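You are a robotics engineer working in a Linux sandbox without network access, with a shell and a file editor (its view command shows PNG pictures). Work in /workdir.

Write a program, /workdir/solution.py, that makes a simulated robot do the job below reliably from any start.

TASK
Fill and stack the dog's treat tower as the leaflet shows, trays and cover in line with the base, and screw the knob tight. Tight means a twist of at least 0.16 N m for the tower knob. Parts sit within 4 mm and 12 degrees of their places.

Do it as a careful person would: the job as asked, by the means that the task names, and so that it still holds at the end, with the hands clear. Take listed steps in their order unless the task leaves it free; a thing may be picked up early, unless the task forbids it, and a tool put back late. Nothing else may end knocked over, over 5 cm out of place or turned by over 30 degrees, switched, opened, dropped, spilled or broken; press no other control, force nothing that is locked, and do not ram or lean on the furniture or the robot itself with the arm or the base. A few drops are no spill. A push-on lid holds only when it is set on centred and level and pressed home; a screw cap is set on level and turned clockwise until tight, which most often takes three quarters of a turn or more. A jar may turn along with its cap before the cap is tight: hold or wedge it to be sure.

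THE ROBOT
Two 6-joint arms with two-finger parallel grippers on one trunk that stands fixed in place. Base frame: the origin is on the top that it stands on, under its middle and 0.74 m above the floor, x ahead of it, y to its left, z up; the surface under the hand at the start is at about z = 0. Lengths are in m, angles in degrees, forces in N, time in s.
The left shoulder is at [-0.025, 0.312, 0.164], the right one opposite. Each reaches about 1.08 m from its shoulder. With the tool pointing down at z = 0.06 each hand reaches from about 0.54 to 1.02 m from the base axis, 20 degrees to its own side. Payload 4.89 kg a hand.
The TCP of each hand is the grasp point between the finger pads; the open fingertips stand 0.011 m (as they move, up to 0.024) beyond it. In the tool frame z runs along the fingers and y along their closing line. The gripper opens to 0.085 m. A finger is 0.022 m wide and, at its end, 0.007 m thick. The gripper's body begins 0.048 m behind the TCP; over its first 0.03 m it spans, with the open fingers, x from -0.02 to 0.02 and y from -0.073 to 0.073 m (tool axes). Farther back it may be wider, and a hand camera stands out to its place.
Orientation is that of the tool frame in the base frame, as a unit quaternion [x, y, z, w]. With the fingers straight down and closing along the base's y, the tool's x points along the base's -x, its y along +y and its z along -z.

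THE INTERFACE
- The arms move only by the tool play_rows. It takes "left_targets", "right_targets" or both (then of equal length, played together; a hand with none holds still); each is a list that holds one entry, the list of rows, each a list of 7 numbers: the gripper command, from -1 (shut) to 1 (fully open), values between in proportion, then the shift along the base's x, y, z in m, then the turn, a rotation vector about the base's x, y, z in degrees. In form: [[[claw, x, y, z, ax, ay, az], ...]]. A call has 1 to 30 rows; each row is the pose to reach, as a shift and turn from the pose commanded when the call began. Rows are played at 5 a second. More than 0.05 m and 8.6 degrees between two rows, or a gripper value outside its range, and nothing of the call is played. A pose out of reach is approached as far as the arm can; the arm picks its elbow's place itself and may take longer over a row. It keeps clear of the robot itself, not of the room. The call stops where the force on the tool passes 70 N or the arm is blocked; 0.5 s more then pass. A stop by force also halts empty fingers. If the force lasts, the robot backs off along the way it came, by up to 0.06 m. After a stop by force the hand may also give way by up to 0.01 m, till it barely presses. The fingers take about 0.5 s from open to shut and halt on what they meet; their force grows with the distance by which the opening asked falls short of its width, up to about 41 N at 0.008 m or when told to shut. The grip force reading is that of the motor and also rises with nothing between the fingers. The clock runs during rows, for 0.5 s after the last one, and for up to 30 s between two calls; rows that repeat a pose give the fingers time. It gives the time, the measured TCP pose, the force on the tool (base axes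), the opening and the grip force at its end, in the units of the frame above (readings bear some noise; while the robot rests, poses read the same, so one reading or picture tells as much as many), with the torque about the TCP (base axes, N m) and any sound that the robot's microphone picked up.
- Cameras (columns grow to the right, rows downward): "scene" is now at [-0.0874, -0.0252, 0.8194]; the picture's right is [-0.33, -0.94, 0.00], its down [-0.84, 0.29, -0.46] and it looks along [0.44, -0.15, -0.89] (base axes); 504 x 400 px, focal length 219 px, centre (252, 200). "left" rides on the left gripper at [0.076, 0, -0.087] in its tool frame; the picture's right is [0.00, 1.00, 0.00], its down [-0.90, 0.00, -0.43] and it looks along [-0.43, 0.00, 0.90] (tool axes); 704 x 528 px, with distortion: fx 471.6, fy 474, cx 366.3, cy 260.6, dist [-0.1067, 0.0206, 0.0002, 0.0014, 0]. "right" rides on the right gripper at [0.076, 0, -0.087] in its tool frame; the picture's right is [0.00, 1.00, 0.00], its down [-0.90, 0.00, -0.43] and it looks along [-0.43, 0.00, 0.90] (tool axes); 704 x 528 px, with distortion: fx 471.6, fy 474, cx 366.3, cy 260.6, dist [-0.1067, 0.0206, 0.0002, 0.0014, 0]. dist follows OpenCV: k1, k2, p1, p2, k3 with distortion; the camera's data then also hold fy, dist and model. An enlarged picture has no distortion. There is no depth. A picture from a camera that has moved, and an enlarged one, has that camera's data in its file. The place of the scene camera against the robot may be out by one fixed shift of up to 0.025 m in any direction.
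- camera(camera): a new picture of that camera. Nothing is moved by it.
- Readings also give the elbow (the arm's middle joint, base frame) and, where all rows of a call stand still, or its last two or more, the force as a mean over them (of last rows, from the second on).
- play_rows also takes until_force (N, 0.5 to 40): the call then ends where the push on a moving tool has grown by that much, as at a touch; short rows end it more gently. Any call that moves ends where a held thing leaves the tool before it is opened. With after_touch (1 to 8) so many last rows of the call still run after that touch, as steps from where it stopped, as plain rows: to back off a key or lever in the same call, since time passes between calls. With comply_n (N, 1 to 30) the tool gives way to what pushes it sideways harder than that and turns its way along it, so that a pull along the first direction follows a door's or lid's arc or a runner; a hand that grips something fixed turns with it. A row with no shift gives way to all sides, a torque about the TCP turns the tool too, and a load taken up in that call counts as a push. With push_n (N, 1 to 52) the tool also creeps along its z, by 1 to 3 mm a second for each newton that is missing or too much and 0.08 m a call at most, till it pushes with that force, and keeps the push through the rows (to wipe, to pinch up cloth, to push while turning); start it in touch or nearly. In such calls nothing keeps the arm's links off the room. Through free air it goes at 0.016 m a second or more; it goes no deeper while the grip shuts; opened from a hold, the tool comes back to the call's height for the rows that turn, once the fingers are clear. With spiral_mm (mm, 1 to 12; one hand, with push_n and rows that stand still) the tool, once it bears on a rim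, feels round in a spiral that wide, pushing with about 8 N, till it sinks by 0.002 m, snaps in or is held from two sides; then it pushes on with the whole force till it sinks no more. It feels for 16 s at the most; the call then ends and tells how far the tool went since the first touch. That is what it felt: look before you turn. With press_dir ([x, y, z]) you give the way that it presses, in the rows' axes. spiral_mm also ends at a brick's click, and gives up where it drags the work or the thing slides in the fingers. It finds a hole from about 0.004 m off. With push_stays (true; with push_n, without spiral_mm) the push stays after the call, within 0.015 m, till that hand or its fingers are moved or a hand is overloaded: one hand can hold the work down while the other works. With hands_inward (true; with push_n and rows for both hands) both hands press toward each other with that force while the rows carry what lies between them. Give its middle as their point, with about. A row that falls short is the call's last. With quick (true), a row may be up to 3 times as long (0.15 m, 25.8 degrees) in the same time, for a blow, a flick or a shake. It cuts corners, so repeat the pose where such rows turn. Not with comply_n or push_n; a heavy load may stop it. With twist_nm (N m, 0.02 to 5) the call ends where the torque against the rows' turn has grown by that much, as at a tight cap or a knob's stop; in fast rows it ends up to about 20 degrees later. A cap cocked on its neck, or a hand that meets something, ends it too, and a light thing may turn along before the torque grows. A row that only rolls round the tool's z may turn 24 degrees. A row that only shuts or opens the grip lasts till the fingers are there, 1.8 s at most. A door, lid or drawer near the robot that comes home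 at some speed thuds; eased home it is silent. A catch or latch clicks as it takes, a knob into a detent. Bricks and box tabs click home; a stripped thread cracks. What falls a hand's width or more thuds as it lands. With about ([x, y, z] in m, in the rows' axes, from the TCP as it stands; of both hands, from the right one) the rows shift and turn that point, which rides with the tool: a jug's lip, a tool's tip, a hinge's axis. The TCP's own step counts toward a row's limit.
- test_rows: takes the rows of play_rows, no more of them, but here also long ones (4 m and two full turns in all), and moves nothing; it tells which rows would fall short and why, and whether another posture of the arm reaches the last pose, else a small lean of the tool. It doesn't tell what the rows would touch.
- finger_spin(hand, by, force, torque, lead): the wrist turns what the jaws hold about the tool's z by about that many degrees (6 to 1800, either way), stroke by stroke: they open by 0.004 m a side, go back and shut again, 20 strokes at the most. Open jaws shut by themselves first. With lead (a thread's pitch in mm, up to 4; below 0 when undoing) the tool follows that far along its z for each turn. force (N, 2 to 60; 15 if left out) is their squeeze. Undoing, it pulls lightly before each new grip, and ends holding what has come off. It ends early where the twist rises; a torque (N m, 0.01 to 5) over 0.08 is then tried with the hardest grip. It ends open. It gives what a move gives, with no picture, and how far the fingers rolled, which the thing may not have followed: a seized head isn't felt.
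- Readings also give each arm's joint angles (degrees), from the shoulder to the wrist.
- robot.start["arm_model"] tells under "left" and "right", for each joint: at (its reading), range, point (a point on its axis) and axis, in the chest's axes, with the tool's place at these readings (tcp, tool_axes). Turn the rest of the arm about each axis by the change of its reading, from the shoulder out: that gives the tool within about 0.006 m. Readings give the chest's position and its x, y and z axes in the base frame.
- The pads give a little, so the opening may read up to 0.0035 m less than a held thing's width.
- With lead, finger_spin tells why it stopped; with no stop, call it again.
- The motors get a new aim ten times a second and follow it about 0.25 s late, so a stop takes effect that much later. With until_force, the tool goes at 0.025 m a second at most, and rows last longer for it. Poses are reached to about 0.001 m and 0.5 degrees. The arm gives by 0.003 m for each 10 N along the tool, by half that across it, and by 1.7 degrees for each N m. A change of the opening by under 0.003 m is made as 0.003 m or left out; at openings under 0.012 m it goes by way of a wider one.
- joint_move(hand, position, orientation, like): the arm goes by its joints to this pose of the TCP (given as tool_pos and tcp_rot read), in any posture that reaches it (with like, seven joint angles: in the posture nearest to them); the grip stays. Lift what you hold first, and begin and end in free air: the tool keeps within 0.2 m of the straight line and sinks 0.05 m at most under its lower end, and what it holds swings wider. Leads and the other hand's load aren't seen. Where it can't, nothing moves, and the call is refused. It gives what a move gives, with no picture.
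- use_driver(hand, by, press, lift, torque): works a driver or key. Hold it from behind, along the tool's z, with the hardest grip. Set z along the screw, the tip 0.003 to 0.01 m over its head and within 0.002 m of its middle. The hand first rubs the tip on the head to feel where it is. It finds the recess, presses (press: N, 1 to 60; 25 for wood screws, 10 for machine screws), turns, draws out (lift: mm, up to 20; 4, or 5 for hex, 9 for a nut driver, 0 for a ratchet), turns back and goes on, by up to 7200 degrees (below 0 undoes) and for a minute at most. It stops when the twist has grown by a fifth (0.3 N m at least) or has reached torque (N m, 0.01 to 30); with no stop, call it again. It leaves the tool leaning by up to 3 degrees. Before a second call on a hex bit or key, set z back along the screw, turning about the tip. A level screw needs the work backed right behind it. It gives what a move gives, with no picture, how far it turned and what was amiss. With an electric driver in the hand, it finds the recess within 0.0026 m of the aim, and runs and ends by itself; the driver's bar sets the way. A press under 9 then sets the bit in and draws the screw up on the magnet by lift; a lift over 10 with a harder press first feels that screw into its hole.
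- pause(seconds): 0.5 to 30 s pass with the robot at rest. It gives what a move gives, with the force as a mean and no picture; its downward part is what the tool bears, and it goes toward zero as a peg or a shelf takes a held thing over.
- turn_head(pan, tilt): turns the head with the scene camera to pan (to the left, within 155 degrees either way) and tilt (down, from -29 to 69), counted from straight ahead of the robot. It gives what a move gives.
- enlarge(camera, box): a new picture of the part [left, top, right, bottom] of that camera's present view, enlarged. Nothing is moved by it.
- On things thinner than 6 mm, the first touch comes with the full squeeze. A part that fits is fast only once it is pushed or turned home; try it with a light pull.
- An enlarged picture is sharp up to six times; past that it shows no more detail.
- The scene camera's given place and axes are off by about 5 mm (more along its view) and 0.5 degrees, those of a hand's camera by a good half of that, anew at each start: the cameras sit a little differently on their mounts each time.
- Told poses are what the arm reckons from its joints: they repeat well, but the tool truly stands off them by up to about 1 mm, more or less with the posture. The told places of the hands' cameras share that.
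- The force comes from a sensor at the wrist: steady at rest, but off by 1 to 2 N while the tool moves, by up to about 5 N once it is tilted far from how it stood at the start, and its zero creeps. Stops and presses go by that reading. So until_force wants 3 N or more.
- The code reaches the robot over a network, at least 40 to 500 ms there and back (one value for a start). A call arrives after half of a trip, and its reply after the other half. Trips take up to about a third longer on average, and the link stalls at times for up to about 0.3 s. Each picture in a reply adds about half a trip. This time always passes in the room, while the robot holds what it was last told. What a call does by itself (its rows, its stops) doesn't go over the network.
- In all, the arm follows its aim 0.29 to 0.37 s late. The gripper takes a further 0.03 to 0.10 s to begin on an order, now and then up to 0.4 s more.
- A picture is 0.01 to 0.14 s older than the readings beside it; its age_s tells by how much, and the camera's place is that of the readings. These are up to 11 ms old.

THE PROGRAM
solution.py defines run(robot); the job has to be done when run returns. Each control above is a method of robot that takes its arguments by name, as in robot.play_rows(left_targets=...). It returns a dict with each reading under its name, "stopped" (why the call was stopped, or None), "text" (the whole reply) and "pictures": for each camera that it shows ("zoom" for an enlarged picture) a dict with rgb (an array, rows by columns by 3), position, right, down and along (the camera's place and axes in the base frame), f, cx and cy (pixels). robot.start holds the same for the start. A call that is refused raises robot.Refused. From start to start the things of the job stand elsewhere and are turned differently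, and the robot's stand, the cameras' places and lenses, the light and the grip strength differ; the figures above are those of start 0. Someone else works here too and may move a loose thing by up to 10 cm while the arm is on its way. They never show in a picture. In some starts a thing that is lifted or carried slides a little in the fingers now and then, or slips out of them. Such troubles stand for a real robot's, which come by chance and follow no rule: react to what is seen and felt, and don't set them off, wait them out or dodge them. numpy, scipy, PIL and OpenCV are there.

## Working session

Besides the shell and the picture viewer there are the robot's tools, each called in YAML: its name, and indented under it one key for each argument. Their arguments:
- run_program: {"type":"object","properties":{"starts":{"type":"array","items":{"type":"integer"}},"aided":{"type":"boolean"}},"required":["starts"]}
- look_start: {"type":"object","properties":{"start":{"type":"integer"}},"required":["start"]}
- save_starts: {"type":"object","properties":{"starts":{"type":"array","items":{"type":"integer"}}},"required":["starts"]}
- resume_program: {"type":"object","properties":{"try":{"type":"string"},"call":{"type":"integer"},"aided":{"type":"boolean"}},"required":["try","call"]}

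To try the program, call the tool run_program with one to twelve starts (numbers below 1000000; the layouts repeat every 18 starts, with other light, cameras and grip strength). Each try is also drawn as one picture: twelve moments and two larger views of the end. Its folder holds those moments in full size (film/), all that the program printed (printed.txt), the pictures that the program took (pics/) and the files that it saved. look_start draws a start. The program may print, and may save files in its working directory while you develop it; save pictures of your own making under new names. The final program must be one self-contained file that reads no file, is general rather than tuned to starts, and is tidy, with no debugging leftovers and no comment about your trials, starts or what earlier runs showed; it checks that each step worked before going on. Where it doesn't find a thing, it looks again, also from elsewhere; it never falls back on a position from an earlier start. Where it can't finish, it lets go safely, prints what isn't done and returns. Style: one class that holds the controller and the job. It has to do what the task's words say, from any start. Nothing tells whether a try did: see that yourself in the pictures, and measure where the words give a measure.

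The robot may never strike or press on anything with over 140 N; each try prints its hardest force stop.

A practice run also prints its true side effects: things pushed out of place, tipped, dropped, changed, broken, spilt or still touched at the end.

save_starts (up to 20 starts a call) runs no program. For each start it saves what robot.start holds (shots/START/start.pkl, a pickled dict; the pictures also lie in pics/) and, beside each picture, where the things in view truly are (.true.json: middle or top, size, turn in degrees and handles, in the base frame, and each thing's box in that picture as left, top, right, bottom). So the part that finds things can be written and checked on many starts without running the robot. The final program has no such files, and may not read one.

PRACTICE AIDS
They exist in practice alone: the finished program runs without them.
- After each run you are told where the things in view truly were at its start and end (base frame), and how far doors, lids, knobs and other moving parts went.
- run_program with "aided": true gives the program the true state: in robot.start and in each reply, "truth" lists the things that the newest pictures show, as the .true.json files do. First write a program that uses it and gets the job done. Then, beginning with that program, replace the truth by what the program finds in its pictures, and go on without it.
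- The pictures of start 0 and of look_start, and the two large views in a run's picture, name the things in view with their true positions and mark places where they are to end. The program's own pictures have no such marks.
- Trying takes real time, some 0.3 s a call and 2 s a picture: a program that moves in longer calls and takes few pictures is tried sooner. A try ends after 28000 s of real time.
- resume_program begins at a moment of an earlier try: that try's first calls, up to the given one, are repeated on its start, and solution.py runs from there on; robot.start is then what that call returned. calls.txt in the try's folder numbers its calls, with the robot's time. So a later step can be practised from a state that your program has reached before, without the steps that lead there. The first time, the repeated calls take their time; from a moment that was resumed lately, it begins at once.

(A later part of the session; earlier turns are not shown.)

```bash
cd /workdir; wc -l src/*.py harness.py; cat src/0_head.py src/1_arm.py src/2_move.py
```

```text
  132 src/0_head.py
  187 src/1_arm.py
   94 src/2_move.py
  218 src/3_see.py
  191 src/4_find.py
  241 src/5_handle.py
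  124 src/6_job.py
   50 harness.py
 1237 total
"""Fills and stacks the dog's treat tower as its leaflet shows, and screws the knob tight.

Poses are 4 x 4 matrices in the robot's base frame. A part's frame lies in the middle of its
underside, with x along its length.
"""
from itertools import product
from types import SimpleNamespace

import cv2
import numpy as np
from scipy.optimize import least_squares
from scipy.sparse.csgraph import dijkstra
from scipy.spatial.transform import Rotation

# The leaflet's steps: each tray with the colour of its two treats, then cover, washer and knob.
LAYERS = (("blue", "beige"), ("yellow", "red"), ("purple", "green"), ("teal", "brown"))

# Length, width and height of the parts.
SIZE = {
    "base": (0.240, 0.120, 0.024),
    "tray": (0.204, 0.058, 0.023),
    "cover": (0.204, 0.058, 0.012),
    "treat": (0.046, 0.024, 0.016),
    "washer": (0.038, 0.038, 0.010),
    "knob": (0.042, 0.042, 0.028),
    "leaflet": (0.420, 0.185, 0.265),
}
SYMMETRY = {"base": 180, "tray": 180, "cover": 180, "treat": 180, "washer": 1, "knob": 45}
COLOURS = {
    ("base", "grey"): (88, 86, 82), ("cover", "orange"): (203, 108, 44),
    ("tray", "blue"): (54, 87, 138), ("tray", "yellow"): (185, 165, 48),
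    ("tray", "purple"): (97, 65, 116), ("tray", "teal"): (46, 125, 112),
    ("treat", "beige"): (176, 134, 76), ("treat", "red"): (118, 43, 27),
    ("treat", "green"): (90, 102, 38), ("treat", "brown"): (68, 39, 19),
    ("washer", "white"): (188, 177, 160), ("knob", "red"): (150, 35, 26),
}
# Where a part is gripped: its width there, the fingertips' height over its underside, and the places along it.
# A treat is taken by a pair of lobes, since its waist would wedge on the pads.
GRIP = {
    "tray": (0.045, 0.006, (0, -0.054, 0.054)),
    "cover": (0.045, 0.002, (0, -0.054, 0.054)),
    "treat": (0.024, 0.007, (-0.014, 0.014)),
    "washer": (0.038, 0.002, (0,)),
    "knob": (0.042, 0.007, (0,)),
}
POST_TOP, POST_SHOULDER = 0.153, 0.138
POCKET_X, POCKET_DEPTH = 0.058, 0.019
DROP_SHIFT = 0.0016  # A treat that is let go tips, and lands this much nearer to the end that was held.
THREAD_PITCH_MM, THREAD_LENGTH, TIGHT = 2.0, 0.012, 0.33

# The robot: the side on which each arm's links are set off, the links' lengths and the hand.
SIDE = {"left": -1, "right": 1}
SHOULDER_Z, UPPER_ARM, FOREARM = 0.164, 0.425, 0.392
WRIST_ASIDE, WRIST_LINK, HAND_LENGTH = 0.134, 0.100, 0.242
FULL_OPENING = 0.085
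FINGERTIP = ((0.0, 0.0125, 0.029, 0.042, 0.055, 0.068, 0.085), (0.0237, 0.0242, 0.0236, 0.0223, 0.0199, 0.0167, 0.011))
DOWN = np.diag([-1.0, 1.0, -1.0, 1.0])

# How far a part may be off a guess, along and about its own axes (m and radians).
LYING = (0.01, 0.01, 0.0001, 0.0005, 0.0005, 0.2)
ROUGH = (0.01, 0.01, 0.015, 0.005, 0.005, 0.2)
IN_HAND = (0.0018, 0.001, 0.004, 0.005, 0.1, 0.04)
ON_POST = (0.0002, 0.0002, 0.01, 0.005, 0.005, 0.2)
SWELL = 0.0004  # By how much an outline may look wider or narrower than it is.
GOOD_FIT = 0.58
TRIES = 6


class TreatTower:
    """The robot's controller and the job."""

    class Trouble(Exception):
        """A step did not work."""

    def __init__(self, robot):
        self.robot = robot
        self.state = robot.start
        self.random = np.random.default_rng(0)
        self.foot = {hand: np.array([*robot.start["arm_model"][hand]["point"][0][:2], 0.0]) for hand in SIDE}
        self.opening = dict.fromkeys(SIDE, FULL_OPENING)
        self.rest = {hand: self.tool(hand) for hand in SIDE}
        self.mount = {hand: np.eye(4) for hand in SIDE}
        self.scene_shift = np.zeros(3)
        self.hand = "right"
        self.held = None
        self.loose = []
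        self.absent = []
        self.todo = self.steps()
        self.base = None
        self.leaflet = None
        self.height = SIZE["base"][2]
        self.table = np.array([[-np.inf, -np.inf], [np.inf, np.inf]])
        self.outlines = {kind: self.outline(kind) for kind in SYMMETRY}

    # ---------------------------------------------------------------- poses

    @staticmethod
    def pose(x=0.0, y=0.0, z=0.0, yaw=0.0, pitch=0.0):
        """A shift, followed by turns in degrees about z and then about the turned y."""
        pose = np.eye(4)
        pose[:3, :3] = Rotation.from_euler("ZY", [yaw, pitch], degrees=True).as_matrix()
        pose[:3, 3] = x, y, z
        return pose

    @staticmethod
    def nudge(step):
        """The pose of a shift and a rotation vector, given as six numbers."""
        pose = np.eye(4)
        pose[:3, :3] = cv2.Rodrigues(np.array(step[3:6], float))[0]
        pose[:3, 3] = step[:3]
        return pose

    @staticmethod
    def apply(pose, points):
        return np.asarray(points) @ np.swapaxes(pose[..., :3, :3], -1, -2) + pose[..., None, :3, 3]

    @staticmethod
    def yaw(pose):
        return float(np.degrees(np.arctan2(pose[1, 0], pose[0, 0])))

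    @staticmethod
    def wrap(angle, period=360.0):
        return (angle + period / 2) % period - period / 2

    @staticmethod
    def apart(a, b):
        """The level distance between two poses."""
        return float(np.linalg.norm(a[:2, 3] - b[:2, 3]))

    def raised(self, pose, by):
        return self.pose(z=by) @ pose

    # ---------------------------------------------------------------- the arms and the room

    def joints(self, hand, tools):
        """The arm's posture, elbow up, for each of the tool poses."""
        side, up = SIDE[hand], np.array([0.0, 0.0, 1.0])
        shoulder = self.foot[hand] + SHOULDER_Z * up
        wrist = tools[:, :3, 3] - HAND_LENGTH * tools[:, :3, 2] - shoulder
        radius = np.hypot(wrist[:, 0], wrist[:, 1])
        heading = np.arctan2(wrist[:, 1], wrist[:, 0]) - side * np.arcsin(np.minimum(WRIST_ASIDE / radius, 1))
        ahead = np.stack([np.cos(heading), np.sin(heading), 0 * heading], 1)
        aside = side * np.cross(up, ahead)
        link = side * np.cross(tools[:, :3, 2], aside)
        link /= np.linalg.norm(link, axis=1, keepdims=True)
        forearm_end = wrist - WRIST_LINK * link - WRIST_ASIDE * aside
        along, height = np.sum(forearm_end * ahead, 1), forearm_end[:, 2]
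        bend = np.arccos(np.clip((along**2 + height**2 - UPPER_ARM**2 - FOREARM**2) / (2 * UPPER_ARM * FOREARM), -1, 1))
        lift = np.arctan2(along, height) - np.arctan2(FOREARM * np.sin(bend), UPPER_ARM + FOREARM * np.cos(bend))
        elbow = UPPER_ARM * (np.sin(lift)[:, None] * ahead + np.cos(lift)[:, None] * up)
        roll = np.degrees(np.arctan2(np.sum(link * tools[:, :3, 1], 1), -np.sum(link * tools[:, :3, 0], 1)))
        valid = (radius > WRIST_ASIDE + 0.02) & (np.abs(roll) < 164) & (np.abs(np.degrees(bend) - 88) < 72)
        return SimpleNamespace(shoulder=shoulder + 0 * elbow, elbow=shoulder + elbow, wrist=shoulder + forearm_end,
                               aside=aside, link=link, heading=np.degrees(heading), roll=roll, valid=valid)

    def arm_spheres(self, hand, arm):
        """Spheres (x, y, z, radius) round the arm's links: those near the trunk, and the outer ones."""
        def chain(start, end, count, radius):
            centres = np.linspace(start, end, count, axis=1)
            return np.concatenate([centres, np.full((*centres.shape[:2], 1), radius)], 2)

        foot, aside = self.foot[hand] + 0 * arm.shoulder, arm.aside
        inner = (chain(foot, foot + [0, 0, 0.02], 2, 0.076),
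                 chain(foot + [0, 0, 0.06], arm.shoulder + [0, 0, 0.02], 5, 0.064),
                 chain(arm.shoulder + 0.05 * aside, arm.shoulder + 0.16 * aside, 4, 0.068),
                 chain(arm.shoulder + 0.138 * aside, arm.elbow + 0.138 * aside, 10, 0.056))
        outer = (chain(arm.elbow + 0.16 * aside, arm.elbow + 0.01 * aside, 4, 0.068),
                 chain(arm.elbow + 0.007 * aside, arm.wrist + 0.007 * aside, 9, 0.048),
                 chain(arm.wrist - 0.02 * aside, arm.wrist + 0.07 * aside, 3, 0.047),
                 chain(arm.wrist + WRIST_ASIDE * aside - 0.025 * arm.link,
                       arm.wrist + WRIST_ASIDE * aside + WRIST_LINK * arm.link, 4, 0.047))
        return np.concatenate(inner, 1), np.concatenate(outer, 1)

    def hand_spheres(self, opening, load=None):
        """Spheres round the wrist, the hand's camera and plug, the fingers and the load, in the tool frame."""
        tip, half = np.interp(opening, *FINGERTIP), opening / 2
        spheres = [(0, 0, z, 0.042) for z in (-0.27, -0.21, -0.18, -0.15, -0.12)]
        spheres += [(0, 0, -0.075, 0.028), (0.082, 0, -0.095, 0.021), (0.052, 0, -0.112, 0.014),
                    (-0.043, 0, -0.088, 0.019), (-0.043, 0, -0.103, 0.019)]
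        for side in (-1, 1):
            spheres += [(0, side * 0.049, -0.07, 0.022), (0, side * (half + 0.014), tip - 0.054, 0.019),
                        (0, side * (half + 0.005), tip - 0.028, 0.013)]
            spheres += [(x, side * (half + 0.004), tip - 0.007, 0.007) for x in (-0.006, 0.006)]
        if load is not None:
            length, width, height = SIZE[load.kind]
            radius = height / 2
            xs = np.linspace(radius - length / 2, length / 2 - radius, int(length / 0.025) + 1)
            centres = [(x, side * (width / 2 - radius), radius) for x in xs for side in (-1, 1)]
            spheres += [(*centre, radius) for centre in self.apply(load.pose, centres)]
        return np.array(spheres, float)

    def box(self, frame, length, width, bottom, top):
        """A box that stands on a frame's origin, as its middle's pose and its half size."""
        return frame @ self.pose(z=(bottom + top) / 2), np.array([length, width, top - bottom]) / 2

    def part_box(self, kind, pose):
        return self.box(pose, *SIZE[kind][:2], 0, SIZE[kind][2])

    def tower_boxes(self):
        if self.base is None:
            return []
        return [self.part_box("base", self.base), self.box(self.base, *SIZE["tray"][:2], 0, self.height),
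                self.box(self.base, 0.020, 0.020, 0, POST_SHOULDER), self.box(self.base, 0.012, 0.012, 0, POST_TOP)]

    def fixed_boxes(self):
        """The head with its mast, and the leaflet with its prop."""
        boxes = [self.box(self.pose(), 0.092, 0.092, 0, 0.06), self.box(self.pose(x=-0.012), 0.17, 0.058, 0.06, 0.11),
                 self.box(self.pose(x=0.015, pitch=-13), 0.058, 0.058, 0, 0.8), self.box(self.pose(x=-0.15), 0.2, 0.18, 0.69, 0.96)]
        if self.leaflet is not None:
            width, depth, height = SIZE["leaflet"]
            card = self.leaflet @ self.pose(yaw=90, pitch=np.degrees(np.arctan2(depth, height))) @ self.pose(x=0.08)
            boxes += [self.box(card, 0.18, width + 0.03, 0, np.hypot(depth, height) + 0.02)]
        return boxes

    def clearance(self, hand, tools, opening, load=None, boxes=(), floor=-np.inf):
        """The least room that the arm, its hand and the load have over these tool poses; negative if out of reach.

        Besides the robot, the walls and the leaflet, it counts the given boxes and a level floor."""
        arm = self.joints(hand, tools)
        if not arm.valid.all():
            return -1.0

        def gap(a, b):
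            squares = (np.sum(a[..., :3] ** 2, -1)[..., None] + np.sum(b[..., :3] ** 2, -1)[..., None, :]
                       - 2 * a[..., :3] @ np.swapaxes(b[..., :3], -1, -2))
            return (np.sqrt(np.abs(squares)) - a[..., 3, None] - b[..., None, :, 3]).min()

        def whole(name, posture, poses, spheres):
            radii = np.broadcast_to(spheres[:, 3:], (len(poses), len(spheres), 1))
            return (*self.arm_spheres(name, posture), np.concatenate([self.apply(poses, spheres[:, :3]), radii], 2))

        inner, outer, tool = whole(hand, arm, tools, self.hand_spheres(opening, load))
        other = self.other(hand)
        rest = self.rest[other][None]
        neighbour = np.concatenate(whole(other, self.joints(other, rest), rest, self.hand_spheres(FULL_OPENING)), 1)
        moving = np.concatenate([inner[:, 7:], outer, tool], 1).reshape(-1, 4)
        gaps = [gap(moving, neighbour[0]) - 0.024, gap(np.concatenate([outer[:, -4:], tool], 1), inner) - 0.014,
                gap(tool[:, 3:], outer[:, 4:13]), (moving[:, 2] - moving[:, 3]).min() - floor,
                self.table[1, 0] - (moving[:, 0] + moving[:, 3]).max(),
                (moving[:, 1] - moving[:, 3]).min() - self.table[0, 1] + 0.17]
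        for middle, half in (*self.fixed_boxes(), *boxes):
            outside = np.maximum(np.abs((moving[:, :3] - middle[:3, 3]) @ middle[:3, :3]) - half, 0)
            gaps.append((np.linalg.norm(outside, axis=1) - moving[:, 3]).min())
        self.gaps = np.array(gaps)
        return float(min(gaps))

    def to_polar(self, hand, tool):
        """A tool pose as bearing and distance from the arm's foot, height, yaw against the bearing, and lean."""
        x, y, z = tool[:3, 3] - self.foot[hand]
        bearing = np.degrees(np.arctan2(y, x)) + 90 * -SIDE[hand]
        bearing = self.wrap(bearing) + 90 * SIDE[hand]
        axis = np.cross(DOWN[:3, 2], tool[:3, 2])
        lean = axis / np.sinc(np.arccos(np.clip(-tool[2, 2], -1, 1)) / np.pi)
        yaw = self.yaw(self.nudge([0, 0, 0, *-lean]) @ tool @ DOWN)
        arm = self.joints(hand, tool[None])
        expected = self.wrap(arm.heading[0] - bearing) - arm.roll[0]
        turn = expected + self.wrap(yaw - bearing - expected)
        return np.array([bearing, np.hypot(x, y), z, turn, *np.degrees(self.pose(yaw=-yaw)[:2, :3] @ lean)])

    def from_polar(self, hand, polar):
        bearing, radius, z, turn = polar[:, :4].T
        lean = Rotation.from_rotvec(np.c_[polar[:, 4:], 0 * z], degrees=True)
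        tools = np.tile(np.eye(4), (len(polar), 1, 1))
        tools[:, :3, :3] = (Rotation.from_rotvec(np.outer(bearing + turn, [0, 0, 1]), degrees=True) * lean).as_matrix()
        tools[:, :3, 3] = self.foot[hand] + np.c_[radius * np.cos(np.radians(bearing)), radius * np.sin(np.radians(bearing)), z]
        return tools @ DOWN

    @staticmethod
    def polar_length(a, b):
        """The length of a move in metres, where turning counts as the way that takes as long."""
        bearing, radius, z, turn, *lean = np.moveaxis(b - a, -1, 0)
        arc = np.radians(bearing) * np.maximum(a[..., 1], b[..., 1])
        return np.linalg.norm([arc, radius, z, 0.005 * (bearing + turn), *np.multiply(0.005, lean)], axis=0)

    def route(self, hand, start, goal, opening, load=None):
        """The corners, in polar form, of a clear way between two tool poses; None if there is none."""
        def room(tools):
            return self.clearance(hand, tools, opening, load, self.tower_boxes(), floor=0.022)

        def clear(i, j):
            if (i, j) not in checked:
                tools = self.from_polar(hand, np.linspace(stops[i], stops[j], int(costs[i, j] / 0.015) + 1))
                wanted = min(0.014, rooms[i] - 0.001, rooms[j] - 0.001)
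                checked[i, j] = room(tools[::4]) >= wanted and room(tools) >= wanted
            return checked[i, j]

        first, last = self.to_polar(hand, start), self.to_polar(hand, goal)
        stops, rooms, checked = [first, last], [room(start[None]), room(goal[None])], {}
        if min(rooms) < -0.5:
            return None
        low, top = sorted((first[2], last[2]))
        for spread in (0, 1, 1, 2):
            vias = first + self.random.uniform(size=(50, 6)) * (last - first)
            vias += self.random.normal(size=(50, 6)) * spread * [12, 0.07, 0, 25, 0, 0]
            vias[:, 2] = self.random.uniform(low, top + 0.1 * spread, 50)
            if not spread:
                vias = np.array([np.r_[end[:2], z, end[3:]] for end in (first, last) for z in (end[2] + 0.05, top, top + 0.1)])
            for via, tool in zip(vias, self.from_polar(hand, vias)):
                if room(tool[None]) > 0.015:
                    stops, rooms = stops + [via], rooms + [0.015]
            costs = self.polar_length(np.array(stops)[:, None], np.array(stops)) + 0.04
            while (before := dijkstra(costs, indices=1, return_predecessors=True)[1])[0] >= 0:
                way = [0]
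                while way[-1] != 1:
                    way.append(before[way[-1]])
                blocked = next((leg for leg in zip(way, way[1:]) if not clear(*leg)), None)
                if blocked is None:
                    return [stops[index] for index in way]
                costs[blocked] = costs[blocked[::-1]] = 0
        return None

    def park_pose(self, hand):
        """High over the arm's foot, where the arm is out of the other's way and hides little of the table."""
        return self.from_polar(hand, np.array([[SIDE[hand] * 124.0, 0.22, 0.70, SIDE[hand] * -40.0, 0, 0]]))[0]

    @staticmethod
    def other(hand):
        return "left" if hand == "right" else "right"

    # ---------------------------------------------------------------- moving

    def tool(self, hand):
        pose = np.eye(4)
        pose[:3, :3] = Rotation.from_quat(self.state[f"{hand}_tcp_rot"]).as_matrix()
        pose[:3, 3] = self.state[f"{hand}_tool_pos"]
        return pose

    def width(self, hand):
        return self.state[f"{hand}_width"]

    def span(self, hand):
        """The widest that a hand's fingers will be on its next move."""
        return max(self.opening[hand], self.width(hand))

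    def play(self, hand, tools, **options):
        """Plays the tool poses as rows. Returns why the robot stopped, or None."""
        claw = 2 * self.opening[hand] / FULL_OPENING - 1
        origin = self.tool(hand)
        for first in range(0, len(tools), 30):
            chunk = np.array(tools[first:first + 30])
            turns = Rotation.from_matrix(chunk[:, :3, :3] @ origin[:3, :3].T).as_rotvec(degrees=True)
            jumps = np.flatnonzero(np.linalg.norm(turns, axis=1) > 170)
            if len(jumps):
                cut = first + jumps[0]
                return self.play(hand, tools[first:cut], **options) or self.play(hand, tools[cut:], **options)
            rows = np.c_[np.full(len(chunk), claw), chunk[:, :3, 3] - origin[:3, 3], turns]
            self.state = self.robot.play_rows(**{f"{hand}_targets": [rows.tolist()]}, **options)
            if self.state["stopped"]:
                return self.state["stopped"]
            origin = chunk[-1]
        return None

    @staticmethod
    def eased(length, step):
        """Shares of a way, one for each row, that begin and end gently and keep the rows under a step."""
        count = int(np.ceil(length / step)) + 2
        speeds = np.minimum(np.minimum(np.arange(count) + 0.5, np.arange(count)[::-1] + 0.5) / 2, 1)
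        return np.cumsum(speeds) / speeds.sum()

    def line(self, start, goal, shares):
        turn = Rotation.from_matrix(goal[:3, :3] @ start[:3, :3].T).as_rotvec()
        tools = np.tile(start, (len(shares), 1, 1))
        tools[:, :3, :3] = Rotation.from_rotvec(np.outer(shares, turn)).as_matrix() @ start[:3, :3]
        tools[:, :3, 3] += np.outer(shares, goal[:3, 3] - start[:3, 3])
        return tools

    def slide(self, hand, goal, step=0.02, **options):
        """A straight move. Returns why the robot stopped, or None."""
        start = self.tool(hand)
        turn = np.degrees(Rotation.from_matrix(goal[:3, :3] @ start[:3, :3].T).magnitude())
        length = max(np.linalg.norm(goal[:3, 3] - start[:3, 3]), turn * step / 6)
        return self.play(hand, self.line(start, goal, self.eased(length, step)), **options)

    def travel(self, hand, goal):
        """Brings the tool to a pose by a clear way."""
        way = self.route(hand, self.tool(hand), goal, self.span(hand), self.held)
        if way is None:
            raise self.Trouble(f"the {hand} hand has no clear way")
        step = 0.035 if self.held is None else 0.025
        polar = [a + np.outer(self.eased(self.polar_length(a, b), step), b - a) for a, b in zip(way, way[1:])]
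        stopped = self.play(hand, self.from_polar(hand, np.concatenate(polar)))
        if stopped or np.linalg.norm(self.tool(hand)[:3, 3] - goal[:3, 3]) > 0.005:
            raise self.Trouble(f"the {hand} hand didn't get there ({stopped or 'out of reach'})")

    def grip(self, hand, opening):
        """Moves the fingers alone and returns the width that they reach."""
        self.opening[hand] = opening
        self.play(hand, [self.tool(hand)] * 3)
        return self.width(hand)

    def park(self, hand):
        if np.linalg.norm(self.tool(hand)[:3, 3] - self.park_pose(hand)[:3, 3]) > 0.01:
            self.travel(hand, self.park_pose(hand))
        self.rest[hand] = self.park_pose(hand)

    def park_both(self):
        for hand in (self.hand, self.other(self.hand)):
            self.park(hand)

    def use(self, hand):
        """Gets the other arm out of a hand's way."""
        self.park(self.other(hand))
        self.hand = hand

    def lower(self, hand, goal, force, gently=0.005):
        """Goes straight to a pose, the last stretch slowly, and ends at a touch. Returns the way that is left."""
        start = self.tool(hand)
        length = np.linalg.norm(goal[:3, 3] - start[:3, 3])
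        left = np.r_[np.arange(0, gently, 0.001), np.arange(gently, length, 0.0035)]
        stopped = self.play(hand, self.line(start, goal, 1 - left[left < length][::-1] / length), until_force=force)
        self.note("lower", (stopped or "")[:18], (self.tool(hand)[:3, 3] - goal[:3, 3]) * 1e3, self.state[f"{hand}_contact_force"])
        return self.tool(hand)[2, 3] - goal[2, 3]
```

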